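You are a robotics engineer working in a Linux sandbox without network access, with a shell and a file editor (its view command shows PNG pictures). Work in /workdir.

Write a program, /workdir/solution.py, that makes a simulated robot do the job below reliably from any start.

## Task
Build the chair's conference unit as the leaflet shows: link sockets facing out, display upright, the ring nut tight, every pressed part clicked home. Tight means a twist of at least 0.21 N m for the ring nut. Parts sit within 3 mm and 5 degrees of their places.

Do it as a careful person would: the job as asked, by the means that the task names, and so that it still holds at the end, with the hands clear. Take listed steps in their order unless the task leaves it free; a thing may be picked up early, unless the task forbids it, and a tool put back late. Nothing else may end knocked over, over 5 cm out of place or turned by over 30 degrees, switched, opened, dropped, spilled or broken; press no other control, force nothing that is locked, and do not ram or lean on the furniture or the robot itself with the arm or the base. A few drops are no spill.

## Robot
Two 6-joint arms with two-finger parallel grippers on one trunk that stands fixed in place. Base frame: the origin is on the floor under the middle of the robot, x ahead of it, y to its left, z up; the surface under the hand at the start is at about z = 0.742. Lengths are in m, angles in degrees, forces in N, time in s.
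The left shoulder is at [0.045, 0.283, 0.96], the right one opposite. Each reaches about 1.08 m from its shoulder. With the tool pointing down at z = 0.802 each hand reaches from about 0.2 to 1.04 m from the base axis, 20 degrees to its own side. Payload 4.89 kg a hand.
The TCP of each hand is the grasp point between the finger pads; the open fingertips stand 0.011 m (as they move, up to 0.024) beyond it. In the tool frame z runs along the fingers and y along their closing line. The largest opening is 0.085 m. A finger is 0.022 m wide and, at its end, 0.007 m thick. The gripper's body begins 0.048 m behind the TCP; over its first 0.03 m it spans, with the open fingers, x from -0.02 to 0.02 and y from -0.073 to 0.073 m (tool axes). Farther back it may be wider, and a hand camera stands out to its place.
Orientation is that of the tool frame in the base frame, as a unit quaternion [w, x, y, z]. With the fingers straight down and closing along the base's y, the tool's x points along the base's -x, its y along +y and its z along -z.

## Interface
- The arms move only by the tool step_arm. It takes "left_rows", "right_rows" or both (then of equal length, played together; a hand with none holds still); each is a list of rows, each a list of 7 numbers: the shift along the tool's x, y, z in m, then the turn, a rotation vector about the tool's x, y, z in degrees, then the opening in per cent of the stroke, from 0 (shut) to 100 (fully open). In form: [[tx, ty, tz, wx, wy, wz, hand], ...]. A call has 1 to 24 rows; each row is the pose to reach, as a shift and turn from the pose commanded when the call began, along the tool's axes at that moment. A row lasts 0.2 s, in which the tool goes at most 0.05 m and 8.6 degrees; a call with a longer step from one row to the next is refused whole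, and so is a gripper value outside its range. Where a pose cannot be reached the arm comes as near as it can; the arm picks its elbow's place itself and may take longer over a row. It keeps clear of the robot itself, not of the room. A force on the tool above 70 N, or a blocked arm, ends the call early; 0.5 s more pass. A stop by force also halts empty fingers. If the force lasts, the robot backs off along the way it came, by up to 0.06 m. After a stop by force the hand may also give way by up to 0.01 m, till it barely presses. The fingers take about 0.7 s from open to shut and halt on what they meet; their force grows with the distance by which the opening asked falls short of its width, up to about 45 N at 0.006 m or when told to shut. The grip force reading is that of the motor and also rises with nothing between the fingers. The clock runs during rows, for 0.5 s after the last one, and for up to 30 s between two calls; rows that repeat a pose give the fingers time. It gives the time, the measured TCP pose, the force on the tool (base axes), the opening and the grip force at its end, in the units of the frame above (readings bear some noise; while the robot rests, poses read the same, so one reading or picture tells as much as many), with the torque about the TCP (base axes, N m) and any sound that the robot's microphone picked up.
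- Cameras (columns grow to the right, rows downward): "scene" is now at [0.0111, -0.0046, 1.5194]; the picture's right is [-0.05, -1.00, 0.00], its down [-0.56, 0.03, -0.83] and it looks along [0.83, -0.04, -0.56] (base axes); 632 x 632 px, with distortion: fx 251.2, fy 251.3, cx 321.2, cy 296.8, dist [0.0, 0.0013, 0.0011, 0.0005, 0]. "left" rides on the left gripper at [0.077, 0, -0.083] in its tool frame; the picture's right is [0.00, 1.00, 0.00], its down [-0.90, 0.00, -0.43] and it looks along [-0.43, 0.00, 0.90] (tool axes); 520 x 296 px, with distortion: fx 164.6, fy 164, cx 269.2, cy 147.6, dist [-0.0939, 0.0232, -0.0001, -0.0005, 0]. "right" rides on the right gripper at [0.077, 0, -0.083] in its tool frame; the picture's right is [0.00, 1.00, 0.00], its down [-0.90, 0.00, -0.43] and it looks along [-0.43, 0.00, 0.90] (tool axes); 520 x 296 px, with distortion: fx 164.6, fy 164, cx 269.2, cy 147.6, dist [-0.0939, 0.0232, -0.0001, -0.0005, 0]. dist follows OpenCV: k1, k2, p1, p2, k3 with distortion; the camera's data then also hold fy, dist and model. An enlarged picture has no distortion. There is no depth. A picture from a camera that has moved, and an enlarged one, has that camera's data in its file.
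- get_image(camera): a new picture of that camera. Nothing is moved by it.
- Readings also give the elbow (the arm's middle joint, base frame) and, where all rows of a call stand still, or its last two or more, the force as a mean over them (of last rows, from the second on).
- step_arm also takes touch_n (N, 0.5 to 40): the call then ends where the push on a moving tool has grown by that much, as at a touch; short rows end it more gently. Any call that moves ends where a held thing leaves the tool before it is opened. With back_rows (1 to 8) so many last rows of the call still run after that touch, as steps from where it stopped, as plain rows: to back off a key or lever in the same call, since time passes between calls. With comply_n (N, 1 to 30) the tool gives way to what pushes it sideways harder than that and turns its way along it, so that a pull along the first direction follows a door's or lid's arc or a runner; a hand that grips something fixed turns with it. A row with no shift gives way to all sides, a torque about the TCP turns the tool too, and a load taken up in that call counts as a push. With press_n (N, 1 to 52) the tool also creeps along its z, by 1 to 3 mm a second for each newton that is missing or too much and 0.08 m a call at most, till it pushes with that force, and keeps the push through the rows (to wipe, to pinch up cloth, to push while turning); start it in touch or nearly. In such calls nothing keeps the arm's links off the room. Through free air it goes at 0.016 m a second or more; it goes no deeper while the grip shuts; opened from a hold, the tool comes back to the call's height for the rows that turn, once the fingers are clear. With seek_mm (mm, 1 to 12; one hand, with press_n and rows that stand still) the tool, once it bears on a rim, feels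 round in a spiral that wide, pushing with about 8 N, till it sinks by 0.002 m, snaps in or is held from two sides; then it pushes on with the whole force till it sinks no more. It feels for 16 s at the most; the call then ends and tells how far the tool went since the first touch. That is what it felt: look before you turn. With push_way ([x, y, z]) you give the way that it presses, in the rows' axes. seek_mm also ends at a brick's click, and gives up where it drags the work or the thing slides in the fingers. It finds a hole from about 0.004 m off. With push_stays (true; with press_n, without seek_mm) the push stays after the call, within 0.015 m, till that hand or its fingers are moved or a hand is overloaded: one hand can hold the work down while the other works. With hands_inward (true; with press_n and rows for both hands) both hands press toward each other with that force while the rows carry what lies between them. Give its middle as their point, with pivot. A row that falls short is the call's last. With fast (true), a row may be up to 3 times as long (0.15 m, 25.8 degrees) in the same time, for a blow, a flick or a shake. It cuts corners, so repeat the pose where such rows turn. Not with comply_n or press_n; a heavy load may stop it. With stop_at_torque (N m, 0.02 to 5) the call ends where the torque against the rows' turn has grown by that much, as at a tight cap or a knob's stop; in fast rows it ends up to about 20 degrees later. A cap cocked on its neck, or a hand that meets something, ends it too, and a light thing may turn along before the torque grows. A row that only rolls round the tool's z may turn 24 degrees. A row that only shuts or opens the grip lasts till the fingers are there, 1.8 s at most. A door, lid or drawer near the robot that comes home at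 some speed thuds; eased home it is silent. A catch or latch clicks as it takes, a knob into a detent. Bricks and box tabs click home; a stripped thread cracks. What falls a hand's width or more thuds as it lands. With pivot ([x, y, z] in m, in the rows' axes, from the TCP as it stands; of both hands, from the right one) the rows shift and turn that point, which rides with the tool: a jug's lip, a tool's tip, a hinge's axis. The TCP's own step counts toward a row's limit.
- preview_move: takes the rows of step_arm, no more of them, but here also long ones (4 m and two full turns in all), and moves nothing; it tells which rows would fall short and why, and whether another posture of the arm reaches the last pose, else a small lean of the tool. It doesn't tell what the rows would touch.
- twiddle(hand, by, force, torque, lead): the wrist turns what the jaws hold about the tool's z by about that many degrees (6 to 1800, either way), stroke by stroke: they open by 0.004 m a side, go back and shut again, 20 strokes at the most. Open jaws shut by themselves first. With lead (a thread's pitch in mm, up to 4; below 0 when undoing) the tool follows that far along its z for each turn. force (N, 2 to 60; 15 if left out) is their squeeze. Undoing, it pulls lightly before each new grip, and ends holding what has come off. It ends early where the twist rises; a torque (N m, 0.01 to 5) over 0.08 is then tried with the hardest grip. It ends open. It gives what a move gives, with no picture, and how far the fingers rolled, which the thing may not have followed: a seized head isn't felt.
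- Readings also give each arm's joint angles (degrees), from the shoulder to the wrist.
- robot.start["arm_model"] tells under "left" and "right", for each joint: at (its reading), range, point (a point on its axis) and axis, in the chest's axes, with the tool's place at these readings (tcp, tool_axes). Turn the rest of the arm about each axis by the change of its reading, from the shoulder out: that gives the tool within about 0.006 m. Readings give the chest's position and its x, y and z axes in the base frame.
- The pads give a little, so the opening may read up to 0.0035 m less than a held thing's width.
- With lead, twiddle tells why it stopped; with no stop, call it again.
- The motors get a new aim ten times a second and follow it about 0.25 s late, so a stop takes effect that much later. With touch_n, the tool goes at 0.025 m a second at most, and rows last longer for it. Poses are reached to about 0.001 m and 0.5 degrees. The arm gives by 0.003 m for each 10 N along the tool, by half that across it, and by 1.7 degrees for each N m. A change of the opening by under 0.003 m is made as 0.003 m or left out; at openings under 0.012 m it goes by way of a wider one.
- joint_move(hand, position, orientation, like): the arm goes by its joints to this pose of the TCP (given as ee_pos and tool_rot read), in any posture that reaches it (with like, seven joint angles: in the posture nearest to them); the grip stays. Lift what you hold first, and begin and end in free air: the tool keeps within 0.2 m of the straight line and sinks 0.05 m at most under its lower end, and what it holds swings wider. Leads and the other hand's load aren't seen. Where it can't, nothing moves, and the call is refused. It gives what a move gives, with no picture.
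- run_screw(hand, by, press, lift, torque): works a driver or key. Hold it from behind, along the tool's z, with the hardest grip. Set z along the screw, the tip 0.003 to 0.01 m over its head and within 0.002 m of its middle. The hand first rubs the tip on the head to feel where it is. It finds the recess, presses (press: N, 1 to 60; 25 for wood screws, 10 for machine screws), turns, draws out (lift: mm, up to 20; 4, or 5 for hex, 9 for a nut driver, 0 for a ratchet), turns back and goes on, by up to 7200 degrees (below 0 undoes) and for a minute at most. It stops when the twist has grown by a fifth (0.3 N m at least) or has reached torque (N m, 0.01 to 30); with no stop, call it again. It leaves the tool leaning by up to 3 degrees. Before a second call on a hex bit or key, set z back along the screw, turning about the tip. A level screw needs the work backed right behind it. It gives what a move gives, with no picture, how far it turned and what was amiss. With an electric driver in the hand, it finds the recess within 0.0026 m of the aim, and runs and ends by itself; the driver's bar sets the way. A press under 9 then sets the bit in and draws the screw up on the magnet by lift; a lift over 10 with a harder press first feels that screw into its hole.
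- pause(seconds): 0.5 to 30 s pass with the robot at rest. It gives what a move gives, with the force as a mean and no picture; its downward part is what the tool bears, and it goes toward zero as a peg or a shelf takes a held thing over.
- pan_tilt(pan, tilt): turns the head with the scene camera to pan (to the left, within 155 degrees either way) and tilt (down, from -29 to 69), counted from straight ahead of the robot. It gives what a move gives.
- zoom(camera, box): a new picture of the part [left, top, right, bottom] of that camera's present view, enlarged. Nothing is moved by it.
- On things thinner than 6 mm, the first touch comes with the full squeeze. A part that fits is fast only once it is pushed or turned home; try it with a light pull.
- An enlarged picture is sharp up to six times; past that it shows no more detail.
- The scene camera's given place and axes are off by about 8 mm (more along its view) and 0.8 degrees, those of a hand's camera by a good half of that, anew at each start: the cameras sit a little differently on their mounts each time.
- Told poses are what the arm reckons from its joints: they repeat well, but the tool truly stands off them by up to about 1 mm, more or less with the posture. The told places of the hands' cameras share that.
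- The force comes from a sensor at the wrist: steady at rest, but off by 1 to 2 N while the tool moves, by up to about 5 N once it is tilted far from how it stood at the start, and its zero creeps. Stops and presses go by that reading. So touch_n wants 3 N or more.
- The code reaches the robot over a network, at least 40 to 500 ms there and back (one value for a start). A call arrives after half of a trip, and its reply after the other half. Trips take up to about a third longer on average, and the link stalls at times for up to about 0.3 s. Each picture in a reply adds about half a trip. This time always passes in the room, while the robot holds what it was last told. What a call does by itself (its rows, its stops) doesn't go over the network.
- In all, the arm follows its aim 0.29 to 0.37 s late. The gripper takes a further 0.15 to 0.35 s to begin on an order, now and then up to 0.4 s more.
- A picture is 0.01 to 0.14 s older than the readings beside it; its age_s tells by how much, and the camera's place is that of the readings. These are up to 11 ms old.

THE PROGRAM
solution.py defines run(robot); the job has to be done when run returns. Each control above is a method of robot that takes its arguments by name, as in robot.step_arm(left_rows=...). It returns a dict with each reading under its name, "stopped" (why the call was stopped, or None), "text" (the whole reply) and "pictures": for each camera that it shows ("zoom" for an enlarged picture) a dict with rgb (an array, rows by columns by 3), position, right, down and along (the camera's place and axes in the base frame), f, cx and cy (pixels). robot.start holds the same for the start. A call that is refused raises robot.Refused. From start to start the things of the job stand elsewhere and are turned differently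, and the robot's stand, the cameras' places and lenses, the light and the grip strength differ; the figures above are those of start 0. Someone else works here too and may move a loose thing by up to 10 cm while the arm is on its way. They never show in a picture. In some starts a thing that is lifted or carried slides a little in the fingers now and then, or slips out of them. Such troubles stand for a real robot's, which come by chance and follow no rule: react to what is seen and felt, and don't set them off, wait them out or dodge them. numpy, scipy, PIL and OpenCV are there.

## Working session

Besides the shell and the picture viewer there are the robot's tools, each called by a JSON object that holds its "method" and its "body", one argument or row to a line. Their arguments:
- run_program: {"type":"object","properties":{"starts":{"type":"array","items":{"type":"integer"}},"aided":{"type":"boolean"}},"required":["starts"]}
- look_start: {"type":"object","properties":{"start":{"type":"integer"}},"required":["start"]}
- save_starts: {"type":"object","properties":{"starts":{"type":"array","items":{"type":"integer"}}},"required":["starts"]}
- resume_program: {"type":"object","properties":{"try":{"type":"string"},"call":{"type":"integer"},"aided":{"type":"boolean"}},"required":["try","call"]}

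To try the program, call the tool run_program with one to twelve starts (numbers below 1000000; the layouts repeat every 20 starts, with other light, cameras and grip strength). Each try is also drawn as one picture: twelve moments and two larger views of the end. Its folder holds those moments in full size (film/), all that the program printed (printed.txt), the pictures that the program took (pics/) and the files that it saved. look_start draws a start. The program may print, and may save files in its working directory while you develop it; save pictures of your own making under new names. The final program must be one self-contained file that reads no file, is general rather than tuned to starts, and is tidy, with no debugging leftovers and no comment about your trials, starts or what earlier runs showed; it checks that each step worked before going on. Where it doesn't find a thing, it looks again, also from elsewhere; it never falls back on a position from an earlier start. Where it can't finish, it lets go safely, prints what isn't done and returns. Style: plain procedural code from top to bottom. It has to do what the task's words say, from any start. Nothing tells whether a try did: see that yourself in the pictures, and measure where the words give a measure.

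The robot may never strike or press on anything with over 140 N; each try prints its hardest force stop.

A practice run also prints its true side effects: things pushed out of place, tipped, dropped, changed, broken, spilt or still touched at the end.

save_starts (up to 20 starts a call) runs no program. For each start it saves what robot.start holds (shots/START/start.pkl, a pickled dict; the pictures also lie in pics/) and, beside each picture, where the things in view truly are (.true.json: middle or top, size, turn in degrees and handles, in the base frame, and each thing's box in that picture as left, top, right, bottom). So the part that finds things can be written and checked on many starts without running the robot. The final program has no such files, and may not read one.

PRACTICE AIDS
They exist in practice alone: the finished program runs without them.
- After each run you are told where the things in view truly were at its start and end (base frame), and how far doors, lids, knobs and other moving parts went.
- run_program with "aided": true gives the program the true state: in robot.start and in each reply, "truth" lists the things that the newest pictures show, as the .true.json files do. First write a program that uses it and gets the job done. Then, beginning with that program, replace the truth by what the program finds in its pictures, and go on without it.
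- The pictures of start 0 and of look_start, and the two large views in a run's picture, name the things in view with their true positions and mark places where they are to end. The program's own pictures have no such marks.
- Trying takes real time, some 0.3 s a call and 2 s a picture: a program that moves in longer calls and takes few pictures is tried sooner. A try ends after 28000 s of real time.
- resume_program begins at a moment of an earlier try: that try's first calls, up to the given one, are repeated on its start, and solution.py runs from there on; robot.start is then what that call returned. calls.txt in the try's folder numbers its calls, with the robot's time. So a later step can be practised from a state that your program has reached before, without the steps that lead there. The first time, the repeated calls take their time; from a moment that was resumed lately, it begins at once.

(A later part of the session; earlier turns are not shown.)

```bash
cd /workdir && cat src/f_find* src/g_look* src/h_plan*
```

```text
# ---------------------------------------------------------------- finding things on the mat

MAT = np.array([140, 175, 205], np.float32)
# Ranges of hue, saturation and value, in a picture that is balanced so that the mat has its colour above.
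COLOURS = {
    "mat": ((195, 222), (0.2, 0.6), (45, 250)),
    "red": ((-20, 11), (0.35, 1), (70, 400)),
    "orange": ((12, 40), (0.2, 1), (90, 400)),
    "yellow": ((42, 80), (0.2, 1), (90, 400)),
    "green": ((100, 160), (0.2, 1), (50, 400)),
    "blue": ((213, 235), (0.6, 1), (130, 400)),
    "cyan": ((180, 214), (0.22, 1), (170, 400)),
    "slate": ((219, 245), (0.12, 0.5), (60, 170)),
    "black": ((-60, 300), (0, 1), (0, 48)),
    "dark": ((-60, 300), (0, 0.3), (0, 105)),
    "dim": ((-60, 300), (0, 0.6), (0, 150)),
    "dull": ((-60, 300), (0, 0.25), (0, 150)),
    "grey": ((-60, 300), (0, 0.21), (70, 215)),
    "metal": ((-60, 300), (0, 0.18), (80, 400)),
    "pale": ((-60, 300), (0, 0.18), (140, 400)),
    "white": ((-60, 300), (0, 0.18), (205, 400)),
}
# What each thing looks like: colours along shapes at given heights.
LOOKS = {
    "shell": [("dull", 20, box(0, -82, 185, 22)), ("pale", 6, box(12, -6, 68, 22))],
    "cover": [("grey", 12, box(0, 0, 186, 116)), ("mat", 4, disc(-58, 16, 16)), ("mat", 4, box(40, 4, 50, 14)),
              ("pale", 17, box(64, -41, 24, 0))],
    "leaflet": [("dark", 20, box(152, -19, 70, 0)), ("pale", 12, box(-45, -23, 280, 0)), ("pale", 30, box(-195, -13, 20, 0)),
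                ("mat", 0, box(0, -42, 400, 0))],
    "board": [("green", 2, box(0, -15, 91, 41)), ("pale", 4.5, box(26, -22, 14, 8)), ("pale", 11, box(0, 14, 30, 0))],
    "gooseneck": [("red", 10, box(95, 0, 6, 6)), ("dark", 10, box(0, 0, 160, 0)), ("dark", 10, box(-102, 0, 24, 10))],
    "display": [("dull", 14, box(0, -5, 68, 24)), ("cyan", 14, box(0, 14, 56, 0)), ("dim", 14, box(0, 19.3, 30, 0))],
    "driver": [("dark", 29, disc(0, 0, 35)), ("metal", 26, disc(0, 0, 4))],
    "grille": [("slate", 14, disc(0, 0, 8)), ("dim", 14, disc(0, 0, 38))],
    "foam": [("black", 28, disc(0, 0, 16)), ("black", 12, disc(0, 0, 16))],
    "red key": [("red", 12, box(0, 0, 38, 12))],
    "blue key": [("blue", 12, box(0, 0, 19, 13))],
    "orange key": [("orange", 10, disc(0, 0, 10))],
    "yellow key": [("yellow", 10, disc(0, 0, 10))],
    "green key": [("green", 10, disc(0, 0, 10))],
    "socket": [("yellow", 20, box(0, 13.5, 15, 0)), ("metal", 20, box(0, 0, 15, 15))],
    "ballast": [("metal", 22, box(0, 0, 41, 19)), ("metal", 22, box(0, 0, 30, 0))],
    "knob": [("white", 15, disc(0, 0, 4)), ("white", 15, disc(0, 0, 13))],
    "nut": [("metal", 10, disc(0, 0, 24))],
}


def coloured(view, colour):
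    """The pixels of a picture that have the colour and are not hidden."""
    if "hsv" not in view:
        hue, saturation, value = cv2.split(cv2.cvtColor(view["smooth"], cv2.COLOR_RGB2HSV))
        bluish = view["smooth"][(np.abs(hue - 205) < 25) & (saturation > 0.12) & (value > 0.8 * np.median(value))]
        view["hsv"] = cv2.cvtColor(view["smooth"] * (MAT / np.median(bluish, axis=0) if len(bluish) else 1), cv2.COLOR_RGB2HSV)
        view["hsv"][..., 0] = (view["hsv"][..., 0] + 60) % 360 - 60
    if colour not in view:
        view[colour] = cv2.inRange(view["hsv"], *np.array(COLOURS[colour], float).T.copy()) // 255
    return view[colour] & view["open"]


def likeness(view, name, spots, yaw):
    """Between 0 and 1, how well the colours fit the thing's lying at each spot, with the mat around it."""
    def shows(mask, which, points):
        offsets = (points @ (eye(view).T @ turn(z=yaw))[:3, :3].T).astype(np.float32)
        x, y, z = (seen[which, k, None] + offsets[:, k] for k in range(3))
        u = np.clip(x / z * view["f"] + float(view["centre"][0] + 0.5), 0, mask.shape[1] - 1).astype(np.int32)
        v = np.clip(y / z * view["f"] + float(view["centre"][1] + 0.5), 0, mask.shape[0] - 1).astype(np.int32)
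        return mask.take(v * mask.shape[1] + u)

    seen = local(eye(view), spots).astype(np.float32)
    score = np.ones(len(spots))
    for colour, z, shape in LOOKS[kind(name)]:
        points = rim(z, shape)[:, :3]
        which = np.flatnonzero(score > 0.15)
        score[which] *= 0.1 + 0.9 * shows(coloured(view, colour), which, points[::len(points) // 14]).mean(axis=1)
    if name != "leaflet":
        corners = carry(resting(name), hull_points(SHAPES[kind(name)]))
        low, high = corners.min(axis=0), corners.max(axis=0)
        size = (high - low)[:2] + 8 + 0.05 * (high - low).max()
        ring = rim(0, box(*(low + high)[:2] / 2, *size, size[0] / 2 if name in ROUND else 0))[::2, :3]
        free = 2 * coloured(view, "mat") + (1 - view["open"])
        which = np.flatnonzero(score > 0.15)
        score[which] *= np.maximum(shows(free, which, ring), shows(free, which, ring + high[2] * UP)).mean(axis=1) ** 2 / 4
    return np.where(score > 0.15, score, 0)


def settle_on_table(name, pose, view, span, step, yaws):
    """Refines the pose of a thing on the table by its edges; also gives the share of them that were found."""
    solids = SHAPES[kind(name)]
    pose = sweep(solids, pose, view, (span, span, 0), step, (0,) if name in ROUND else yaws)
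    slack = np.abs(np.array([[4, 4, 0], [0, 0, 0 if name in ROUND else 5]]) @ resting(name)[:3, :3]).ravel()
    return fit(solids, pose, view, slack, (3, 2, 2) if view["camera"] == "scene" else (6, 4, 3, 2, 2))


def busy_spots(view):
    """Points of the table, 2 mm apart, that lie within the mat's outline and do not show the bare mat."""
    mat = coloured(view, "mat")
    outlines, _ = cv2.findContours(cv2.erode(mat, np.ones((3, 3))), cv2.RETR_EXTERNAL, cv2.CHAIN_APPROX_SIMPLE)
    busy = np.zeros_like(mat)
    if outlines:
        cv2.fillConvexPoly(busy, cv2.convexHull(max(outlines, key=cv2.contourArea)), 1)
    spots = np.stack(np.meshgrid(np.arange(300, 1300, 2), np.arange(-900, 1000, 2), state["table"]), axis=-1).reshape(-1, 3)
    spots = spots[pixel_values(busy, project(view, spots + 40 * UP)) > 0]
    busy &= cv2.dilate(cv2.erode(view["open"] - mat, np.ones((2, 2))), np.ones((17, 17)))
    return spots[pixel_values(busy, project(view, spots + 10 * UP)) > 0]


def find(view, name, spots):
    """The likeliest pose of a thing at one of the spots, or None where nothing looks like it."""
    corners = carry(resting(name), hull_points(SHAPES[kind(name)]))
    radius = np.hypot(*corners.T[:2]).max()
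    spots = spots[pixel_values(view["open"], project(view, spots + 0.8 * min(corners[:, 2].max(), 25) * UP)) > 0]
    coarse = 8 if np.ptp(corners[:, 1]) > 100 else 4 if radius > 50 else 2
    spots = spots[(spots[:, :2] % coarse == 0).all(axis=1)]
    spacing = np.clip(350 / radius, 3, 12)
    yaws = [-90] if name in ROUND else np.arange(-180, 0 if name in TWO_WAY else 180, spacing)
    scores = np.array([likeness(view, name, spots, yaw) for yaw in yaws])
    best, best_merit = None, 0.28
    for _ in range(12):
        if scores.max(initial=0) <= best_merit:
            break
        i, j = np.unravel_index(scores.argmax(), scores.shape)
        turns = np.arange(-90, 90, 6) if name in TWO_WAY else spacing * np.arange(-1.5, 1.6, 0.5)
        pose, share = settle_on_table(name, upright(*spots[j, :2], yaws[i]) @ resting(name), view, coarse + 3, 1.2, turns)
        state.setdefault("dbg", []).append((name, round(float(scores[i, j]), 2), round(share, 2)))  #dbg
        if scores[i, j] * share ** 2 > best_merit:
            best, best_merit = pose, scores[i, j] * share ** 2
        scores[:, np.linalg.norm(spots - spots[j], axis=1) < min(radius, 25)] = 0
    return best


def find_all(view, names):
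    """Poses of those of the named things that the picture shows; each one found hides its place from the later ones."""
    spots, found = busy_spots(view), {}
    for name in sorted(names, key=lambda name: list(LOOKS).index(kind(name))):
        pose = find(view, name, spots)
        if pose is not None:
            found[name] = pose
            for solid in SHAPES[kind(name)]:
                hide(view, carry(pose, hull_points([solid])))
    return found


# ---------------------------------------------------------------- looking at the work

def unit_solids():
    """The shell with the parts that are built in."""
    return SHAPES["shell"] + [solid for name in state["built"] for solid in moved(SHAPES[kind(name)], *SEATS[name])]


def overview():
    """With both arms parked, a wide and sharp picture of the table, joined from eight enlargements."""
    for hand in HANDS:
        park(hand)
    lens = state["lens"]["scene"]
    half = 0.235 * lens["f"]
    tiles = [enlarged("scene", [u - half, v - half, u + half, v + half]) for v in lens["cy"] + lens["f"] * np.array([0, 0.25])
             for u in lens["cx"] + lens["f"] * np.array([-0.675, -0.225, 0.225, 0.675])]
    first, last = tiles[0], tiles[-1]
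    size = [first["cx"], first["cy"]] + np.subtract(last["rgb"].shape[1::-1], [last["cx"], last["cy"]]) * first["f"] / last["f"]
    joined = np.zeros((int(size[1]), int(size[0]), 3), np.uint8)
    for tile in reversed(tiles):
        k = first["f"] / tile["f"]
        placing = np.array([[k, 0, first["cx"] - k * tile["cx"]], [0, k, first["cy"] - k * tile["cy"]]])
        cv2.warpAffine(tile["rgb"], placing, joined.shape[1::-1], joined, cv2.INTER_CUBIC, cv2.BORDER_TRANSPARENT)
    return view_of("scene", dict(first, rgb=joined))


def viewpoint(target, heading, pitch, distance):
    """A tool pose from which the camera sees the target clear of the fingers."""
    pose = pointing(heading, pitch)
    pose[:3, 3] = target - carry(pose @ CAMERA, [0, -0.2 * distance, distance])
    return pose


def sighting(view, pose):
    """The shell's edge points and where a picture shows them."""
    points, _ = visible_edges(SHAPES["shell"], pose, view)
    return view, points, project(view, carry(pose, points))


def solve_mount(camera, sightings, slack):
    """Finds how a camera sits on its mount, and the shell's pose, from sightings that must agree; gives the misfit in pixels."""
    shell = state["where"]["shell"]

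    def misfit(x):
        state["mount"][camera] = twist(x[:6] * slack[:6])
        state["where"]["shell"] = shell @ shift(*(x[6:9] * slack[6:9])) @ turn(z=x[9] * slack[9])
        return np.concatenate([(project(view, carry(state["where"]["shell"], points)) - pixels).ravel() * 3 / np.sqrt(len(points))
                               for view, points, pixels in sightings] + [x])

    return np.sqrt((misfit(least_squares(misfit, np.zeros(10)).x)[:-10] ** 2).sum() / 9 / len(sightings))


def calibrate(hand):
    """Looks at the shell from five sides to find the hand camera's true place and the table's height."""
    use(hand)
    solids, shell = SHAPES["shell"], state["where"]["shell"]
    ahead, sightings = azimuth_to(hand, shell[:3, 3]), []
    for heading, pitch, distance in ((0, 0, 280), (80, 0, 180), (0, 28, 180), (-80, 0, 180), (0, -12, 190)):
        travel(hand, viewpoint(shell[:3, 3], ahead + heading, pitch, distance))
        view = snap(hand, carry(shell, hull_points(solids)), 12 if sightings else 35)
        pose = sweep(solids, shell, view, (24, 24, 12) if sightings else (39, 39, 27), 3, (-2, 0, 2))
        pose, share = fit(solids, pose, view, [8, 8, 8, 2, 2, 3], (4, 3, 2, 2, 2))
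        log("cal", between(shell, pose), share); overlay(view, [(solids, pose)], "cal")  #dbg
        if share > 0.6:
            shell = shell if sightings else shift(*pose[:3, 3]) @ turn(z=yaw_of(pose))
            sightings.append(sighting(view, pose))
        elif not sightings:
            raise Trouble("the shell is not where it was seen")
    misfit = solve_mount(hand, sightings, [6, 6, 10, 0.6, 0.6, 0.6, 50, 50, 30, 20])
    log("CAL", hand, between(np.eye(4), state["mount"][hand]), misfit, state["where"]["shell"][:3, 3], yaw_of(state["where"]["shell"]))  #dbg
    if len(sightings) < 4 or misfit > 1.2:
        state["mount"][hand] = np.eye(4)
        raise Trouble("the views of the shell do not agree")
    state["heights"][hand] = state["heights"]["scene"] = state["where"]["shell"][2, 3]


def get_bearings():
    """Finds the shell, calibrates the three cameras on it, and finds the other things."""
    state["mount"]["scene"] = np.eye(4)
    view = overview()
    shell = find(view, "shell", busy_spots(view))
    if shell is None:
        raise Trouble("the shell was not found")
    state["where"]["shell"], _ = fit(SHAPES["shell"], shell, view, [15, 15, 15, 0, 0, 2], (4, 3, 2, 2, 2))
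    from_head = sighting(view, state["where"]["shell"])
    for hand in HANDS:
        if hand not in state["heights"]:
            calibrate(hand)
    state["table"] = state["heights"]["scene"]
    solve_mount("scene", [from_head], [6, 6, 10, 0.6, 0.6, 0.6, 0.1, 0.1, 0.1, 0.02])
    note_things(view)


def note_things(view):
    """Notes where a picture shows the leaflet and the parts that are not built in yet."""
    for solid in unit_solids():
        hide(view, carry(state["where"]["shell"], hull_points([solid])))
    state["where"] = {name: pose for name, pose in state["where"].items() if name not in SEATS}
    state["where"].update(find_all(view, ["leaflet"] + [name for name in SEATS if name not in state["built"]]))
    state["overview"] = view
    log_things(view)  #dbg


def look_again():
    """Finds the unit and the loose things anew, since any of them may have been moved."""
    view, solids = overview(), unit_solids()
    state["table"] = state["where"]["shell"][2, 3] = state["heights"]["scene"]
    shell, share = fit(solids, state["where"]["shell"], view, [3, 3, 0, 0, 0, 2], (3, 2, 2))
    if share < 0.55:
        shell = sweep(solids, state["where"]["shell"], view, (130, 130, 0), 3, np.arange(-45, 46, 3))
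        shell, share = fit(solids, shell, view, [4, 4, 0, 0, 0, 3], (4, 3, 2, 2))
    log("again: unit", between(state["where"]["shell"], shell), share)  #dbg
    if share < 0.45:
        raise Trouble("the unit was not found")
    state["where"]["shell"] = shell
    note_things(view)


def measure_unit(hand, screens=()):
    """Measures the unit's pose from where the hand is."""
    solids, before = unit_solids(), state["where"]["shell"]
    view = snap(hand, carry(before, hull_points(SHAPES["shell"])), 0)
    view["screens"] += screens
    shell, share = fit(solids, before, view, [2, 2, 1, 0.1, 0.1, 1])
    if share < 0.5:
        other = fit(solids, sweep(solids, before, view, (16, 16, 0), 1.5, np.arange(-9, 10, 1.5)), view, [2, 2, 1, 0.1, 0.1, 1])
        shell, share = other if other[1] > share + 0.1 else (shell, share)
    log("unit", between(before, shell), share); overlay(view, [(solids, shell)], "unit")  #dbg
    if share < 0.33:
        raise Trouble("the unit is not where it was seen")
    state["where"]["shell"] = shell


def seat_of(name):
    return state["where"]["shell"] @ shift(*SEATS[name])


def measure_seated(hand, name):
    """How a part lies, counted from its seat; None where it is not seen there."""
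    measure_unit(hand)
    solids, seat = SHAPES[kind(name)], seat_of(name)
    view = snap(hand, carry(seat, hull_points(solids[:2])), 10)
    view["screens"].append((unit_solids(), state["where"]["shell"]))
    pose = sweep(solids, seat @ shift(z=3), view, (0.5, 0.5, 5), 0.5)
    pose, share = fit(solids, pose, view, [0.5, 0.5, 3, 2, 2, 0 if name in ANY_WAY else 2])
    log("SEATED", name, between(seat, pose), share, true_seat(name)); overlay(view, [(solids, pose)], "seated" + name)  #dbg
    return between(seat, pose) if share > 0.4 else None


# ---------------------------------------------------------------- choosing hand and grasp

# Where a part is held: x, y, the fingertips' height, and its width for each way that the hand may face.
GRASPS = {
    "driver": (0, 0, 12, {0: 45}),
    "ballast": (0, 0, 7.5, {0: 48, 90: 26}),
    "socket": (0, 0, 7.5, {0: 22, 180: 22}),
    "board": (0, 21, 12.6, {0: 28, 180: 28}),
    "display": (0, 0, 3, {0: 76, 90: 42, -90: 42}),
    "cover": (-17.5, 14, 7, {0: 36.5, 180: 36.5}),
    "grille": (0, 0, 5.5, {0: 54.5}),
    "nut": (0, 0, 1.5, {0: 29.5}),
    "knob": (0, 0, 2, {0: 20}),
    "red key": (0, 0, 1.5, {0: 44, 90: 18}),
    "blue key": (0, 0, 1.5, {0: 24, 90: 18}),
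    "orange key": (0, 0, 1.5, {0: 17}),
    "yellow key": (0, 0, 1.5, {0: 17}),
    "green key": (0, 0, 1.5, {0: 17}),
    "gooseneck": (0, 0, 18, {0: 20.3}),
    "foam": (0, 0, 12, {0: 26}),
}
OPEN_TO_TAKE, OPEN_TO_LEAVE = 12, 5


def grasp_pose(name, facing, pitch):
    """The tool's pose in a part's frame; a leaning hand is set so that its pads still cover the part's middle."""
    x, y, low, widths = GRASPS[kind(name)]
    sine, cosine = np.sin(np.radians(pitch)), np.cos(np.radians(pitch))
    ahead = {"socket": -1.5, "cover": np.interp(pitch, [10, 20, 40], [0, 6, 9.5]),
             "gooseneck": 9.5 - 11 * cosine}.get(kind(name), 11 * sine)
    return (shift(x, y) @ turn(z=facing) @ shift(0, ahead, low + 11 * sine) @ pointing(90, pitch)
            @ shift(z=-tip_length(widths[facing])))


def cloud(solids):
    """Points all over the solids' skins."""
    found = []
    for solid in solids:
        corners = hull_points([solid])
        axes = [np.linspace(a, b, int(np.clip((b - a) / 3, 3, 30))) for a, b in zip(corners.min(axis=0), corners.max(axis=0))]
        points = np.vstack([np.stack(np.meshgrid(*axes), axis=-1).reshape(-1, 3)]
                           + [rim(piece["z"][-1], piece["shapes"][-1])[:, :3] for piece in (solid, *solid["holes"])])
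        found.append(points[np.abs(depth_in(solid, points) - 3.4) < 3.6])
    return np.vstack(found)


def obstacles(but, near):
    """Points on the unit and on the loose things around a place."""
    points = [carry(pose, cloud(unit_solids() if name == "shell" else SHAPES[kind(name)]))
              for name, pose in state["where"].items() if name != but]
    points = np.vstack(points)
    return points[np.linalg.norm(points[:, :2] - near[:2, 3], axis=1) < 230]


def clearance(pose, opening, points):
    """How far the hand stays from the points, and all of it but the fingertips from the table."""
    solids = gripper_solids(opening) + [slab(-300, -110, disc(0, 0, 110))]
    points = local(pose, points)
    points = points[(points[:, 2] < 35) & (np.abs(points[:, 1]) < 100) & (points[:, 0] > -65)]
    nearest = min(-depth_in(solid, points).max(initial=-10) for solid in solids)
    return min(nearest, carry(pose, hull_points(solids[:2]))[:, 2].min() - state["table"] - 5)


def holds(name, pose, spare):
    """For each hand, facing and pitch that can hold the part at the pose: a cost, and the best of its like poses."""
    spins = np.arange(0, 360, 15) if name in ANY_WAY else (0, 180) if name in TWO_WAY else (0,)
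    poses = [pose @ turn(z=spin) for spin in (spins if lean_of(pose) < 45 else (0,))]
    points, found = obstacles(name, pose), {}
    for hand in HANDS:
        for facing, width in GRASPS[kind(name)][3].items():
            for pitch in range(40, 61, 5) if name == "gooseneck" else range(0, 46, 5):
                grasp, best = grasp_pose(name, facing, pitch), np.inf
                costs = [strain(hand, like @ grasp) + (pitch / 20) ** 2 + 2 * (facing != 0) + (hand != state["hand"])
                         for like in poses]
                for i in np.argsort(costs):
                    if costs[i] >= best:
                        break
                    room = clearance(poses[i] @ grasp, min(width + spare, STROKE), points)
                    cost = costs[i] + 3 * max(0, spare / 2 - room) ** 2 / spare
                    if room > 0.3 and cost < best:
                        best, found[hand, facing, pitch] = cost, (cost, poses[i])
    return found


def holds_at_seat(name):
    """The cover is let go a little above its seat, since one finger reaches through its window."""
    return holds(name, seat_of(name) @ shift(z=3.5 * (name == "cover")), OPEN_TO_LEAVE)


def best_way(starts, ends):
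    """The cheapest hold that serves at both ends: hand, facing, pitch and the part's two poses; else None."""
    shared = [key for key in starts if key in ends]
    if not shared:
        return None
    key = min(shared, key=lambda key: starts[key][0] + ends[key][0])
    return (*key, starts[key][1], ends[key][1])


def free_spots(name):
    """Poses for a part on bare mat, those that both arms reach most easily first."""
    radius = np.hypot(*carry(resting(name), hull_points(SHAPES[kind(name)])).T[:2]).max() + 30
    patch = np.vstack([rim(0, disc(0, 0, 2 * r))[:, :3] for r in np.arange(5, radius, 8)])
    view = state["overview"]
    spots = [(x, y) for x in range(480, 900, 30) for y in range(-360, 600, 30)
             if pixel_values(coloured(view, "mat"), project(view, carry(upright(x, y, 0), patch))).mean() > 0.985]
    spots.sort(key=lambda spot: max(np.linalg.norm(state["shoulder"][hand][:2] - spot) for hand in HANDS))
    return [upright(x, y, yaw) @ resting(name) for x, y in spots[:24:2] for yaw in (-90, -125, -55)]


def way_by_table(name):
    """A way to a spot on the mat from which the part can be taken to its seat."""
    starts, ends = holds(name, state["where"][name], OPEN_TO_TAKE), holds_at_seat(name)
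    for spot in free_spots(name) if starts and ends else ():
        halts = holds(name, spot, OPEN_TO_TAKE)
        if best_way(starts, halts) and best_way(halts, ends):
            return best_way(starts, halts)
    raise Trouble(f"no hand can take the {name} to its seat")
```

```bash
cd /workdir && cat src/i_hand* src/j_main* dev/dbg.py dev/mk.sh dev/ed.py dev/off.py dev/show.py dev/tr.sh; ls runs
```

```text
# ---------------------------------------------------------------- taking, setting and pressing

# Heights above its seat at which a part may first touch, and below which it has found its way in.
DEPTHS = {
    "driver": (9, 3), "ballast": (6, 2.5), "socket": (7, 3), "board": (7, 2.2), "display": (7, 4.5), "cover": (7, 4),
    "grille": (6, 3.7), "nut": (11, 8.5), "knob": (8, 4.5), "red key": (6, 2.5), "blue key": (6, 2.5), "orange key": (6, 2.5),
    "yellow key": (6, 2.5), "green key": (6, 2.5), "gooseneck": (12, 6), "foam": (29, 10),
}
PRESSED = ("display", "grille", "knob", "red key", "blue key", "orange key", "yellow key", "green key", "gooseneck", "foam")


def take_up(name, hand, facing, pitch, pose):
    """Looks at a loose part from close by, grips it and lifts it."""
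    grasp, width = grasp_pose(name, facing, pitch), GRASPS[kind(name)][3][facing]
    log("TAKE", name, hand, facing, pitch)  #dbg
    use(hand)
    rise(hand)
    pose = shift(z=state["table"] + (resting(name) - pose)[2, 3]) @ pose
    state["opening"][hand] = min(width + OPEN_TO_TAKE, STROKE)
    if name == "gooseneck":
        travel(hand, shift(z=120) @ pose @ shift(z=60) @ grasp)
    else:
        travel(hand, shift(*(20 * (pose @ grasp)[:2, 0]), 110 if name == "cover" else 75) @ pose @ grasp)
    view = snap(hand, carry(pose, hull_points(SHAPES[kind(name)])), 18)
    view["screens"].append((unit_solids(), state["where"]["shell"]))
    seen, share = settle_on_table(name, pose, view, 13, 0.8, np.arange(-6, 7, 1.5))
    log("seen", between(pose, seen), share, true_off(name, seen)); overlay(view, [(SHAPES[kind(name)], seen)], "take" + name)  #dbg
    if share < 0.38:
        raise Trouble(f"the {name} is not where it was seen")
    state["where"][name] = seen
    move(hand, drawn_in(hand, shift(z=60) @ seen @ grasp), shift(z=28) @ seen @ grasp, pace=25)
    move(hand, seen @ grasp, pace=5, settle=2, touch_n=10)
    grip(hand, 22 if name == "foam" else 0)
    state["load"] = {"name": name, "hand": hand, "width": width, "held": np.linalg.inv(tool(hand)) @ seen}
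    log("shut", gap(hand), state["last"][hand + "_grip_force"], between(seen @ grasp, tool(hand)))  #dbg
    check_grip()
    rise(hand)
    check_grip()


def check_grip():
    load = state["load"]
    if not -5 < gap(load["hand"]) - load["width"] < 2:
        raise Trouble(f"the {load['name']} is not rightly in the fingers")


def measure_load():
    """Measures how the part sits in the fingers; its height is taken from the picture only where it has slid."""
    check_grip()
    name, hand = state["load"]["name"], state["load"]["hand"]
    solids = SHAPES[name][:2] if name == "gooseneck" else SHAPES[kind(name)]
    before = tool(hand) @ state["load"]["held"]
    view = snap(hand, carry(before, hull_points(solids)), 10)
    spin = 0 if name in ANY_WAY else 1
    pose, share = fit(solids, before, view, [1.5, 1.5, 0.1, 1, 1, spin], (10, 6, 4, 3, 2, 2))
    slid = sweep(solids, before, view, (6, 6, 6), 1, np.arange(-9, 10, 1.5) if spin else (0,))
    slid, slid_share = fit(solids, slid, view, [2, 2, 2, 4, 4, spin], (10, 8, 6, 4, 3, 2, 2))
    log("in hand", between(before, pose), share, "| slid", between(before, slid), slid_share, true_off(name, before))  #dbg
    if slid_share > share + 0.1 or (slid_share > share - 0.05 and np.linalg.norm(between(before, slid)[:3]) > 2):
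        pose, share = slid, slid_share
    overlay(view, [(solids, pose)], "hand" + name)  #dbg
    if share < 0.45:
        raise Trouble(f"the {name} is not seen in the fingers")
    state["load"]["held"] = np.linalg.inv(tool(hand)) @ pose


def holding_at(pose):
    """The tool's pose that puts the held part at the given one."""
    return pose @ np.linalg.inv(state["load"]["held"])


def push(hand, goal, limit):
    """Lowers the tool to the goal in short steps, giving way to side forces, until a click or the limit in N.

    Gives the height that is left.
    """
    for _ in range(30):
        felt, off = force(hand) - state["tare"], (tool(hand) - goal)[:3, 3]
        log("  push", off, felt, (state["aim"][hand] - tool(hand))[:3, 3])  #dbg
        if state["clicked"] or felt[2] > limit or off[2] < -2.5:
            break
        sideways = 0.25 * felt[:2] if np.linalg.norm(felt) > 2.5 else np.clip(-0.3 * off[:2], -0.2, 0.2)
        move(hand, shift(*sideways, -np.clip(0.4 * (limit + 3 - felt[2]), 1, 4)) @ state["aim"][hand], settle=1)
    return off[2]


def let_go():
    """Takes the load off the part, opens the fingers a little and draws them away."""
    load, hand = state["load"], state["load"]["hand"]
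    state["load"] = None
    move(hand, tool(hand), pace=10)
    grip(hand, min(max(load["width"], gap(hand)) + OPEN_TO_LEAVE, STROKE))
    back_off(hand, load["name"])


def back_off(hand, name):
    here = state["aim"][hand]
    if name == "gooseneck":
        arrive(hand, here @ shift(z=-80), pace=20)
    else:
        arrive(hand, shift(z=25) @ here, drawn_in(hand, shift(z=60) @ here), pace=15)


def lay_down(pose):
    """Sets the held part on the table."""
    name, hand = state["load"]["name"], state["load"]["hand"]
    travel(hand, shift(z=70) @ holding_at(pose))
    arrive(hand, shift(z=15) @ holding_at(pose), pace=15)
    push(hand, holding_at(pose), 3)
    state["where"][name] = pose
    let_go()


def head_offset(hand):
    """How far the microphone's head stands off its nominal place."""
    solids, nominal = SHAPES["gooseneck"][3:], seat_of("gooseneck")
    view = snap(hand, carry(nominal, hull_points(solids)), 12)
    pose, share = fit(solids, sweep(solids, nominal, view, (6, 6, 0), 0.5), view, [3, 3, 0.3, 0, 0, 0])
    log("head", between(nominal, pose), share); overlay(view, [(solids, pose)], "head")  #dbg
    return (pose - nominal)[:3, 3] * (share > 0.4)


def insert(end):
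    """Sets the held part into its seat, turned as in the given pose; where it bears on a rim, it tries all round."""
    name, hand = state["load"]["name"], state["load"]["hand"]
    touch, inside = DEPTHS[kind(name)]
    spin = np.linalg.inv(seat_of(name)) @ end
    for radius in (0.8, 1.6):
        travel(hand, holding_at(seat_of(name) @ spin @ shift(z=max(touch + 20, 70 - SEATS[name][2]))))
        measure_load()
        measure_unit(hand, [(SHAPES[kind(name)], tool(hand) @ state["load"]["held"])])
        goal = holding_at(seat_of(name) @ spin)
        if name == "foam":
            goal = shift(*head_offset(hand)) @ goal
        arrive(hand, shift(z=touch + 18) @ goal, pace=15)
        state["clicked"], height = False, touch + 1
        for offset in [0, *(radius * np.exp(1j * np.radians([0, 180, 60, 240, 120, 300])))]:
            spot = shift(offset.real, offset.imag) @ goal
            move(hand, shift(z=height + 1.5) @ spot, pace=5, settle=2, **({} if offset else {"touch_n": 12}))
            height = push(hand, spot, 10)
            log("peck", offset, height, true_seat(name, hand))  #dbg
            if height < inside and name in PRESSED:
                push(hand, spot, 32)
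            if height < inside or state["clicked"]:
                return
    raise Trouble(f"the {name} does not go into its seat")


def best_hold(name):
    """The hand, and the tool's pose, that best hold a part in its seat."""
    ends = holds_at_seat(name)
    if not ends:
        raise Trouble(f"no hand reaches the seat of the {name}")
    hand, facing, pitch, _, pose = best_way(ends, ends)
    return hand, pose @ grasp_pose(name, facing, pitch)


def press_home(name):
    """Presses a part that stands in its seat until it clicks: with the shut fingertips, the plug by its cone."""
    hand, grasp = best_hold(name)
    grasp = np.linalg.inv(seat_of(name)) @ grasp
    use(hand)
    rise(hand)
    state["clicked"] = False
    if name == "gooseneck":
        state["opening"][hand] = 40
        travel(hand, seat_of(name) @ shift(z=30) @ grasp @ shift(z=-80))
        measure_unit(hand)
        goal = seat_of(name) @ shift(z=30) @ grasp
        arrive(hand, goal, pace=15)
        grip(hand, 0)
        push(hand, shift(z=-10) @ goal, 55)
        move(hand, tool(hand), pace=10)
        grip(hand, 40)
    else:
        grasp[:3, 3] = 0, 0, SHAPES[name][-1]["z"][-1]
        grasp = grasp @ shift(-11 * (lean_of(grasp) < 178), 0, -tip_length(0))
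        state["opening"][hand] = 0
        travel(hand, seat_of(name) @ shift(z=30) @ grasp)
        measure_unit(hand)
        goal = seat_of(name) @ grasp
        arrive(hand, shift(z=8) @ goal, pace=15)
        push(hand, goal, 55)
    back_off(hand, name)
    if not state["clicked"]:
        raise Trouble(f"the {name} did not click home")


# ---------------------------------------------------------------- the ring nut

def nut_stroke():
    """The hand, its grasp, and the angles between which it can swing round the nut clockwise."""
    axis, spins = seat_of("nut") @ shift(z=2.5), np.arange(150, -151, -10)
    points, options = obstacles(None, axis), []
    for hand in HANDS:
        for pitch in range(0, 41, 5):
            grasp = grasp_pose("nut", 0, pitch)
            poses = [axis @ turn(z=spin) @ grasp for spin in spins]
            marks = "".join("+" if strain(hand, pose) < 2.5 and clearance(pose, 40, points) > 2 else " " for pose in poses)
            longest = max(marks.split(), key=len, default="")
            usable = spins[marks.find(longest):][:len(longest)][max(0, len(longest) - 13) // 2:][:13]
            if len(usable) > 4:
                options.append((len(usable) - pitch / 5 + 2 * (hand == state["hand"]), hand, grasp, usable[0], usable[-1]))
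    if not options:
        raise Trouble("no hand can turn the nut")
    return max(options, key=lambda option: option[0])[1:]


def nut_torque(hand):
    """The torque on the tool about the nut's axis."""
    lever = (tool(hand) - seat_of("nut"))[:3, 3] / 1000
    return state["last"][hand + "_wrist_torque"][2] + np.cross(lever, force(hand))[2]


def tighten():
    """Runs the nut down with a light grip, stroke by stroke, then draws it tight in small steps with a firm one."""
    hand, grasp, first, last = nut_stroke()
    log("NUT", hand, first, last, 180 - lean_of(grasp))  #dbg

    def swung(spins, height):
        return [seat_of("nut") @ turn(z=spin) @ shift(z=height) @ grasp for spin in spins]

    use(hand)
    rise(hand)
    state["opening"][hand] = 40
    travel(hand, *swung([(first + last) / 2], 40))
    measure_unit(hand)
    move(hand, *swung(np.linspace((first + last) / 2, first, 9), 25))
    move(hand, *swung([first], 3), pace=5, settle=2, touch_n=10)
    run_down, snug = 0, False
    while run_down < 2200:
        zero = nut_torque(hand)
        if snug:
            grip(hand, 0)
            torques = [0]
            for spin in np.arange(first - 2.5, first - 40.1, -2.5):
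                if max(torques) < 0.33 and (len(torques) < 8 or max(torques) > 0.12):
                    move(hand, *swung([spin], 2), settle=2)
                    torques.append(nut_torque(hand) - zero)
            log("firm", np.array(torques), true_nut(hand))  #dbg
            run_down, snug = run_down + 40, False
        else:
            grip(hand, 27)
            spins = np.arange(first - 7.5, last - 0.1, -7.5)
            snug = play(hand, swung([*spins, spins[-1]], 1.5), stop_at_torque=0.14)["stopped"] or run_down > 1400
            run_down, torques = run_down + first - last, [0]
            log("stroke", run_down, nut_torque(hand) - zero, force(hand) - state["tare"], gap(hand), state["last"][hand + "_grip_force"], true_nut(hand))  #dbg
        move(hand, tool(hand))
        grip(hand, 40)
        if max(torques) > 0.27:
            back_off(hand, "nut")
            return
        now = yaw_of(np.linalg.inv(seat_of("nut")) @ tool(hand) @ np.linalg.inv(grasp))
        arrive(hand, *swung(np.linspace(now, first, int((first - now) / 7.5) + 2)[1:], 3))
    back_off(hand, "nut")
    raise Trouble("the nut does not get tight")


# ---------------------------------------------------------------- the job

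def way_to_seat(name):
    return best_way(holds(name, state["where"][name], OPEN_TO_TAKE), holds_at_seat(name))


def build_in(name):
    """Takes a part from the table to its seat, by way of a free spot where no one grasp serves at both."""
    if name not in state["where"]:
        raise Trouble(f"the {name} was not found")
    if way_to_seat(name) is None:
        *hold, spot = way_by_table(name)
        take_up(name, *hold)
        lay_down(spot)
    way = way_to_seat(name)
    if way is None:
        raise Trouble(f"no hand can take the {name} to its seat")
    take_up(name, *way[:4])
    insert(way[4])
    del state["where"][name]
    let_go()
    measure_seated(way[0], name)
    state["built"].append(name)


def free_hand():
    """After a step has gone wrong: puts back what the hand holds, and takes the hand up."""
    hand, load = state["hand"], state["load"]
    state["aim"][hand] = tool(hand) if state["last"]["stopped"] else state["aim"][hand]
    if load and gap(hand) > 3 and (tool(hand) @ load["held"])[2, 3] > state["where"][load["name"]][2, 3] + 5:
        lay_down(state["where"][load["name"]])
    elif load:
        let_go()
    rise(hand)


def persist(step, *arguments):
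    """Runs a step; where it goes wrong, frees the hand, looks at the table anew and runs it again."""
    for tries in range(4):
        try:
            if tries:
                free_hand()
            if tries and step is not get_bearings:
                look_again()
            return step(*arguments)
        except (Trouble, state["robot"].Refused) as trouble:
            reason = str(trouble)
            print("Trouble:", reason[:100]); log("TROUBLE", reason); photo()  #dbg
    raise Trouble(reason)


def run(robot):
    start = robot.start
    state.update(robot=robot, last=dict(start), lens=start["pictures"], table=742.0, heights={}, where={}, built=[],
                 hand="left", load=None, clicked=False, opening=dict.fromkeys(HANDS, STROKE),
                 mount={camera: np.eye(4) for camera in (*HANDS, "scene")},
                 shoulder={hand: 1000 * np.add(start["chest position"], start["arm_model"][hand]["point"][0]) for hand in HANDS})
    state["aim"] = {hand: tool(hand) for hand in HANDS}
    to_do = list(SEATS)
    try:
        call("pan_tilt", pan=5, tilt=41)
        persist(get_bearings)
        for name in SEATS:
            persist(build_in, name)
            if name in PRESSED and not state["clicked"]:
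                persist(press_home, name)
            if name == "nut":
                persist(tighten)
            to_do.remove(name)
            dump()  #dbg
        print("The conference unit is built.")
    except Trouble as trouble:
        print(f"Stopped, because {trouble}. Not done: {', '.join(to_do)}.")
    try:
        free_hand()
        for hand in HANDS:
            park(hand)
    except (Trouble, robot.Refused) as trouble:
        print(f"The hands could not be taken clear: {trouble}.")
    final_report()  #dbg


# ---------------------------------------------------------------- debug only
import pickle, time, os
np.set_printoptions(precision=2, suppress=True, linewidth=250)
TN = {"unit shell": "shell", "steel ballast": "ballast", "main board": "board", "link socket block": "socket", "loudspeaker driver": "driver",
      "top cover": "cover", "display module": "display", "ring nut": "nut", "speaker grille": "grille", "green vote key": "green key",
      "yellow vote key": "yellow key", "orange vote key": "orange key", "blue priority key": "blue key", "red talk key": "red key", "volume knob": "knob",
      "short gooseneck": "gooseneck", "foam windshield": "foam"}
DBG = {"calls": 0, "n": 0}
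_call = call
def call(control, **arguments):
    DBG["calls"] += 1
    reply = _call(control, **arguments)
    if reply["stopped"] and "left the tool" in reply["stopped"]:
        h = state["hand"]; log("SLIP", tool(h)[:3, 3], reply["stopped"], gap(h)); print("SLIP", state["load"] and state["load"]["name"], tool(h)[:3, 3])
    return reply
def log(*a):
    with open("log.txt", "a") as f:
        f.write("%4d %6.1f " % (DBG["calls"], state["last"]["time_s"]) + " ".join("%.2f" % x if isinstance(x, float) else "%.1f%+.1fj" % (x.real, x.imag) if isinstance(x, complex) else str(x) for x in a) + "\n")
def trues(name):
    return [t for t in state["last"].get("truth", []) if TN.get(t["name"]) == kind(name)]
def true_off(name, pose):
    """true centre minus modelled centre in the part's axes, and yaw"""
    c = carry(pose, hull_points(SHAPES[kind(name)])); l = hull_points(SHAPES[kind(name)]); mid = carry(pose, (l.min(axis=0) + l.max(axis=0)) / 2)
    ts = sorted(trues(name), key=lambda t: np.linalg.norm(1000 * np.array(t["centre"]) - mid))
    if not ts: return "T-"
    t = ts[0]; d = 1000 * np.array(t["centre"]) - mid; d[2] = 1000 * t["foot_top_z"][0] - c[:, 2].min()
    return "T%s top %.1f yaw %.0f" % (np.round(d @ pose[:3, :3], 1), 1000 * t["foot_top_z"][1] - c[:, 2].max(), 0 if name in ANY_WAY else (t["yaw"] - yaw_of(pose) + 180) % 360 - 180)
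def true_seat(name, hand=None):
    if hand: return ""
    return true_off(name, seat_of(name))
def true_nut(hand):
    if "truth" not in state["last"] or not os.path.exists("/workdir/dev/NUT"): return ""
    call("zoom", camera=hand, box=[220, 120, 320, 176])
    return [(t["foot_top_z"][0], t["yaw"]) for t in trues("nut")]
def keep(view, items, tag):
    v = {k: view[k] for k in ("camera", "told", "tool", "f", "centre", "screens")}
    v["png"] = cv2.imencode(".png", view["rgb"])[1]; v["open_png"] = cv2.imencode(".png", view["open"])[1]
    pickle.dump((v, items, {k: state[k] for k in ("mount", "table", "where", "built", "load", "shoulder", "hand")}, state["last"].get("truth")), open("v_%s.pkl" % tag, "wb"))
def overlay(view, items, tag):
    DBG["n"] += 1
    keep(view, items, "%04d_%s" % (DBG["calls"], tag.replace(" ", "")))
def log_things(view):
    missing = [n for n in list(SEATS) + ["leaflet"] if n not in state["where"] and n not in state["built"]]
    log("THINGS missing", missing, {n: (int(p[0, 3]), int(p[1, 3]), int(yaw_of(p))) for n, p in state["where"].items()}, state.pop("dbg", None))
    if missing: print("missing", missing)
    overlay(view, [(SHAPES[kind(n)], p) for n, p in state["where"].items()], "things")
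def photo():
    h = state["hand"]
    p = call("zoom", camera=h, box=[110, 20, 430, 202])["pictures"]["zoom"]
    overlay(view_of(h, p), [], "trouble")
    log("TRUTH", [(TN.get(t["name"]), t["centre"], t["foot_top_z"], t["yaw"]) for t in state["last"].get("truth", []) if t["name"] in TN])
def dump():
    pickle.dump({k: v for k, v in state.items() if k not in ("robot", "last", "overview", "lens")}, open("state_%04d.pkl" % DBG["calls"], "wb"))
def final_report():
    print("t=%.0f calls=%d cpu=%.0f" % (state["last"]["time_s"], DBG["calls"], time.process_time()))
#!/bin/bash
# mk.sh [extra files]: debug build;  mk.sh final: clean build
cd /workdir
if [ "$1" = final ]; then cat src/[a-z]_*.py | grep -v '#dbg$' > solution.py
else cat src/[a-z]_*.py dev/dbg.py "$@" > solution.py; fi
python3 -m py_compile solution.py && wc -l solution.py && (python3 -m pyflakes solution.py 2>/dev/null | head -20)
import glob
def sub(old, new, count=1):
    hits = [p for p in sorted(glob.glob('/workdir/src/*.py')) + ['/workdir/dev/dbg.py'] if old in open(p).read()]
    assert len(hits) == 1 and (count == 0 or open(hits[0]).read().count(old) == count), (hits, old)
    s = open(hits[0]).read().replace(old, new); open(hits[0], 'w').write(s)
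def func(name, new):
    hits = [p for p in sorted(glob.glob('/workdir/src/*.py')) if '\ndef %s(' % name in open(p).read()]
    assert len(hits) == 1, (name, hits)
    s = open(hits[0]).read(); a = s.index('\ndef %s(' % name) + 1; b = s.find('\n\n\n', a); b = len(s) if b < 0 else b + 3
    open(hits[0], 'w').write(s[:a] + (new.strip('\n') + ('\n\n\n' if s[b - 3:b] == '\n\n\n' else '\n') if new else '') + s[b:])
# offline helpers
import json, pickle, glob, sys
exec(''.join(open(n).read() for n in sorted(glob.glob('/workdir/src/[a-z]_*.py'))))
np.set_printoptions(precision=2, suppress=True, linewidth=200)
def loadview(path, camera):
    j = json.load(open(path.replace('.png', '.json')))
    j['rgb'] = cv2.imread(path)[:, :, ::-1].copy()
    return mkview(j, camera)
def mkview(j, camera): return view_of(camera, j)
def log(*a): pass
def draw(view, ptsets, k=2, flip=True):
    im = cv2.resize(view['rgb'], None, fx=k, fy=k, interpolation=cv2.INTER_CUBIC)
    for pts, col in zip(ptsets, ((0, 255, 0), (255, 0, 255), (255, 255, 0), (255, 0, 0)) * 9):
        for u, v in project(view, pts):
            if abs(u) < 5000 and abs(v) < 5000: cv2.circle(im, (int((u * k + (k - 1) / 2) * 16), int((v * k + (k - 1) / 2) * 16)), 16, col, -1, cv2.LINE_AA, 4)
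    return im[::-1, ::-1, ::-1] if flip else im[:, :, ::-1]
def sheet(ims, cols, path='/workdir/pics/m.png'):
    h, w = max(i.shape[0] for i in ims), max(i.shape[1] for i in ims)
    W = np.zeros((h * ((len(ims) + cols - 1) // cols), w * cols, 3), np.uint8)
    for n, i in enumerate(ims): W[h * (n // cols):h * (n // cols) + i.shape[0], w * (n % cols):w * (n % cols) + i.shape[1]] = i
    cv2.imwrite(path, W)
def survey():
    P = pickle.load(open('/workdir/runs/005_start0/pics.pkl', 'rb'))
    state.update(pickle.load(open('/workdir/runs/006_start0/state_222.pkl', 'rb')))
    return P
def levels_fit(solids, pose, views, slack, reach=(4, 3, 2, 2), give=0.7):
    """per level dz and dr"""
    import copy
    solids = copy.deepcopy(solids)
    pieces = [(p, i) for s in solids for p in (s, *s['holes']) for i in range(len(p['z']))]
    total = np.zeros(6 + 3 * len(pieces) + 3 * len(views))
    for rc in reach:
        R, D, C = [], [], []
        for vi, v in enumerate(views):
            pts, tan = visible_edges(solids, pose, v)
            if len(pts) < 5: continue
            pix, nrm, bp, bc = linearise(v, pose, pts, tan)
            d, c = nearest_edges(v, pix, nrm, rc)
            row = np.einsum('ni,nij->nj', nrm, bp)
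            ex = np.zeros((len(pts), 3 * len(pieces)))
            for k, (p, i) in enumerate(pieces):
                o = outside(p, pts)
                on = (np.abs(o) < 0.05) & (pts[:, 2] >= p['z'][0] - .01) & (pts[:, 2] <= p['z'][-1] + .01)
                w = np.interp(pts[:, 2], p['z'], np.eye(len(p['z']))[i]) * on
                n = np.c_[(outside(p, pts + [.01, 0, 0]) - o) / .01, (outside(p, pts + [0, .01, 0]) - o) / .01]
                sh = p['shapes'][i]; rnd = max(sh[2], sh[3]) < 2 * sh[4] + .01
                ex[:, 3 * k] = w * row[:, 2]
                if rnd: ex[:, 3 * k + 1] = w * (n * row[:, :2]).sum(1) / 2
                else:
                    ex[:, 3 * k + 1] = w * np.sign(pts[:, 0] - sh[0]) * row[:, 0] / 2; ex[:, 3 * k + 2] = w * np.sign(pts[:, 1] - sh[1]) * row[:, 1] / 2
            ev = np.zeros((len(pts), 3 * len(views))); ev[:, 3 * vi:3 * vi + 3] = np.einsum('ni,nij->nj', nrm, bc)[:, :3]
            R.append(np.c_[row, ex, ev]); D.append(d); C.append(c)
        R, D, C = np.vstack(R), np.concatenate(D), np.concatenate(C)
        ch = robust_step(R, D, C, rc, total, np.r_[np.maximum(slack, 1e-4), np.full(3 * len(pieces), give), np.full(3 * len(views), 1.5)])
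        for vi, v in enumerate(views): v['told'] = v['told'] @ shift(*ch[6 + 3 * len(pieces) + 3 * vi:][:3])
        total += ch; pose = pose @ twist(ch[:6])
        for k, (p, i) in enumerate(pieces):
            sh = p['shapes'][i]; rnd = max(sh[2], sh[3]) < 2 * sh[4] + .01
            dz, a, b = ch[6 + 3 * k:9 + 3 * k]; p['z'][i] += dz
            sh += [0, 0, a, a, a / 2] if rnd else [0, 0, a, b, 0]
    last = None
    for k, (p, i) in enumerate(pieces):
        if p is not last: print('\n   ', p['shapes'][0, :2], end=' ')
        last = p
        print('(%.1f: %.1f %.1f n%d)' % (p['z'][i], *p['shapes'][i, 2:4], ((np.abs(R[:, 7 + 3 * k]) + np.abs(R[:, 8 + 3 * k]) > 0) & (np.abs(D) < 1.2)).sum()), end=' ')
    print('\n    share', np.mean((np.abs(D) < 1.2) & (C > 0)), pose[:3, 3], yaw_of(pose))
    return solids, pose
def show(solids, pose, views, k=1.2, gamma=0.7):
    return [draw(dict(v, rgb=(255 * (v['rgb'] / 255.) ** gamma).astype(np.uint8)), [carry(pose, visible_edges(solids, pose, v)[0])], k, v['camera'] != 'scene') for v in views]

def overlay(*a): pass
def kept(path):
    v, items, st, truth = pickle.load(open(path, 'rb')); state.update(st)
    v['rgb'] = cv2.imdecode(v['png'], -1); v['open'] = cv2.imdecode(v['open_png'], -1); v['smooth'] = cv2.GaussianBlur(v['rgb'].astype(np.float32), (0, 0), 0.7)
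    return v, items, truth
# show.py cols files... : draws kept views with overlays into pics/m.png
exec(open('/workdir/dev/off.py').read())
ims = []
for path in sys.argv[2:]:
    view, items, truth = kept(path)
    view['open'][:] = 1 if 'things' in path else view['open']
    im = np.ascontiguousarray(draw(view, [carry(p, visible_edges(s, p, view)[0]) for s, p in items], 1 if 'things' in path or int(sys.argv[1]) > 2 else 1.5, view['camera'] != 'scene'))
    cv2.putText(im, path.split('runs/')[-1][:-4], (4, 14), 0, 0.5, (0, 255, 255), 1); ims.append(im)
sheet(ims, int(sys.argv[1]))
#!/bin/bash
# context of troubles: tr.sh N dirs
n=$1; shift
for d in "$@"; do echo "== $d"; grep -v "  push\|TRUTH\|THINGS\| SLIP " $d/log.txt | sed 's/the commanded pose.*//; s/stopped in row/row/' | cut -c1-190 | grep -B$n -m${M:-3} "TROUBLE"; done
002_start0
003_start0
004_start0
005_start0
006_start0
007_start0
008_start0
009_start0
010_start0
011_start0
012_start20
012_start21
012_start22
012_start23
012_start24
012_start25
012_start26
012_start27
012_start28
012_start29
013_start30
013_start31
013_start32
013_start33
013_start34
013_start35
013_start36
013_start37
013_start38
013_start39
014_start41
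014_start42
014_start47
014_start52
015_start0
015_start41
015_start43
015_start44
015_start45
015_start47
015_start50
015_start52
```

View /workdir/start0/pics/000_scene.png

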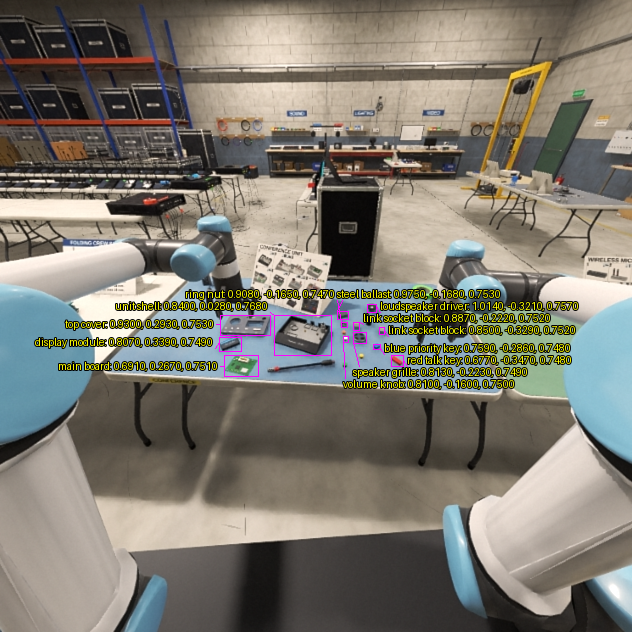

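```bash
cd /workdir && ls runs/015_start0 | head -30; ls runs/015_start0/film runs/*.png 2>/dev/null | head -20; grep -h "SLIP" runs/01[45]*/log.txt | cut -c1-220; cat runs/015_start0/printed.txt
```

```text
calls.txt
film
film.png
log.txt
pics
printed.txt
solution.py
state_0059.pkl
state_0080.pkl
state_0102.pkl
state_0123.pkl
state_0145.pkl
state_0218.pkl
state_0239.pkl
state_0262.pkl
state_0339.pkl
state_0358.pkl
state_0377.pkl
state_0397.pkl
state_0416.pkl
state_0435.pkl
state_0454.pkl
state_0479.pkl
state_0533.pkl
v_0013_cal.pkl
v_0015_cal.pkl
v_0018_cal.pkl
v_0020_cal.pkl
v_0023_cal.pkl
v_0026_cal.pkl
runs/015_start0/film:
00_0s.png
01_44s.png
02_79s.png
03_102s.png
04_144s.png
05_201s.png
06_279s.png
07_383s.png
08_527s.png
09_615s.png
10_722s.png
11_842s.png
 190  316.6 SLIP [897.6  87.2 822.2] stopped in row 4 (left hand): the held thing left the tool; the commanded pose is now the measured one 0.00
 485  774.9 SLIP [ 908.8 -283.9  780.5] stopped in row 2 (right hand): the held thing left the tool; the commanded pose is now the measured one 23.20
  47   94.0 SLIP [ 906.6 -352.9  850.6] stopped in row 3 (right hand): the held thing left the tool; the commanded pose is now the measured one 25.50
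 299  550.5 SLIP [897.3 -24.7 820. ] stopped in row 2 (right hand): the held thing left the tool; the commanded pose is now the measured one 27.60
 307  563.0 SLIP [896.5 -24.6 820.6] stopped in row 3 (right hand): the held thing left the tool; the commanded pose is now the measured one 0.00
 480  834.2 SLIP [ 746.1 -377.2  780.5] stopped in row 2 (right hand): the held thing left the tool; the commanded pose is now the measured one 26.00
 475  760.2 SLIP [801.4  19.2 849.1] stopped in row 4 (right hand): the held thing left the tool; the commanded pose is now the measured one 0.00
SLIP None [ 908.8 -283.9  780.5]
The conference unit is built.
t=842 calls=534 cpu=28
```

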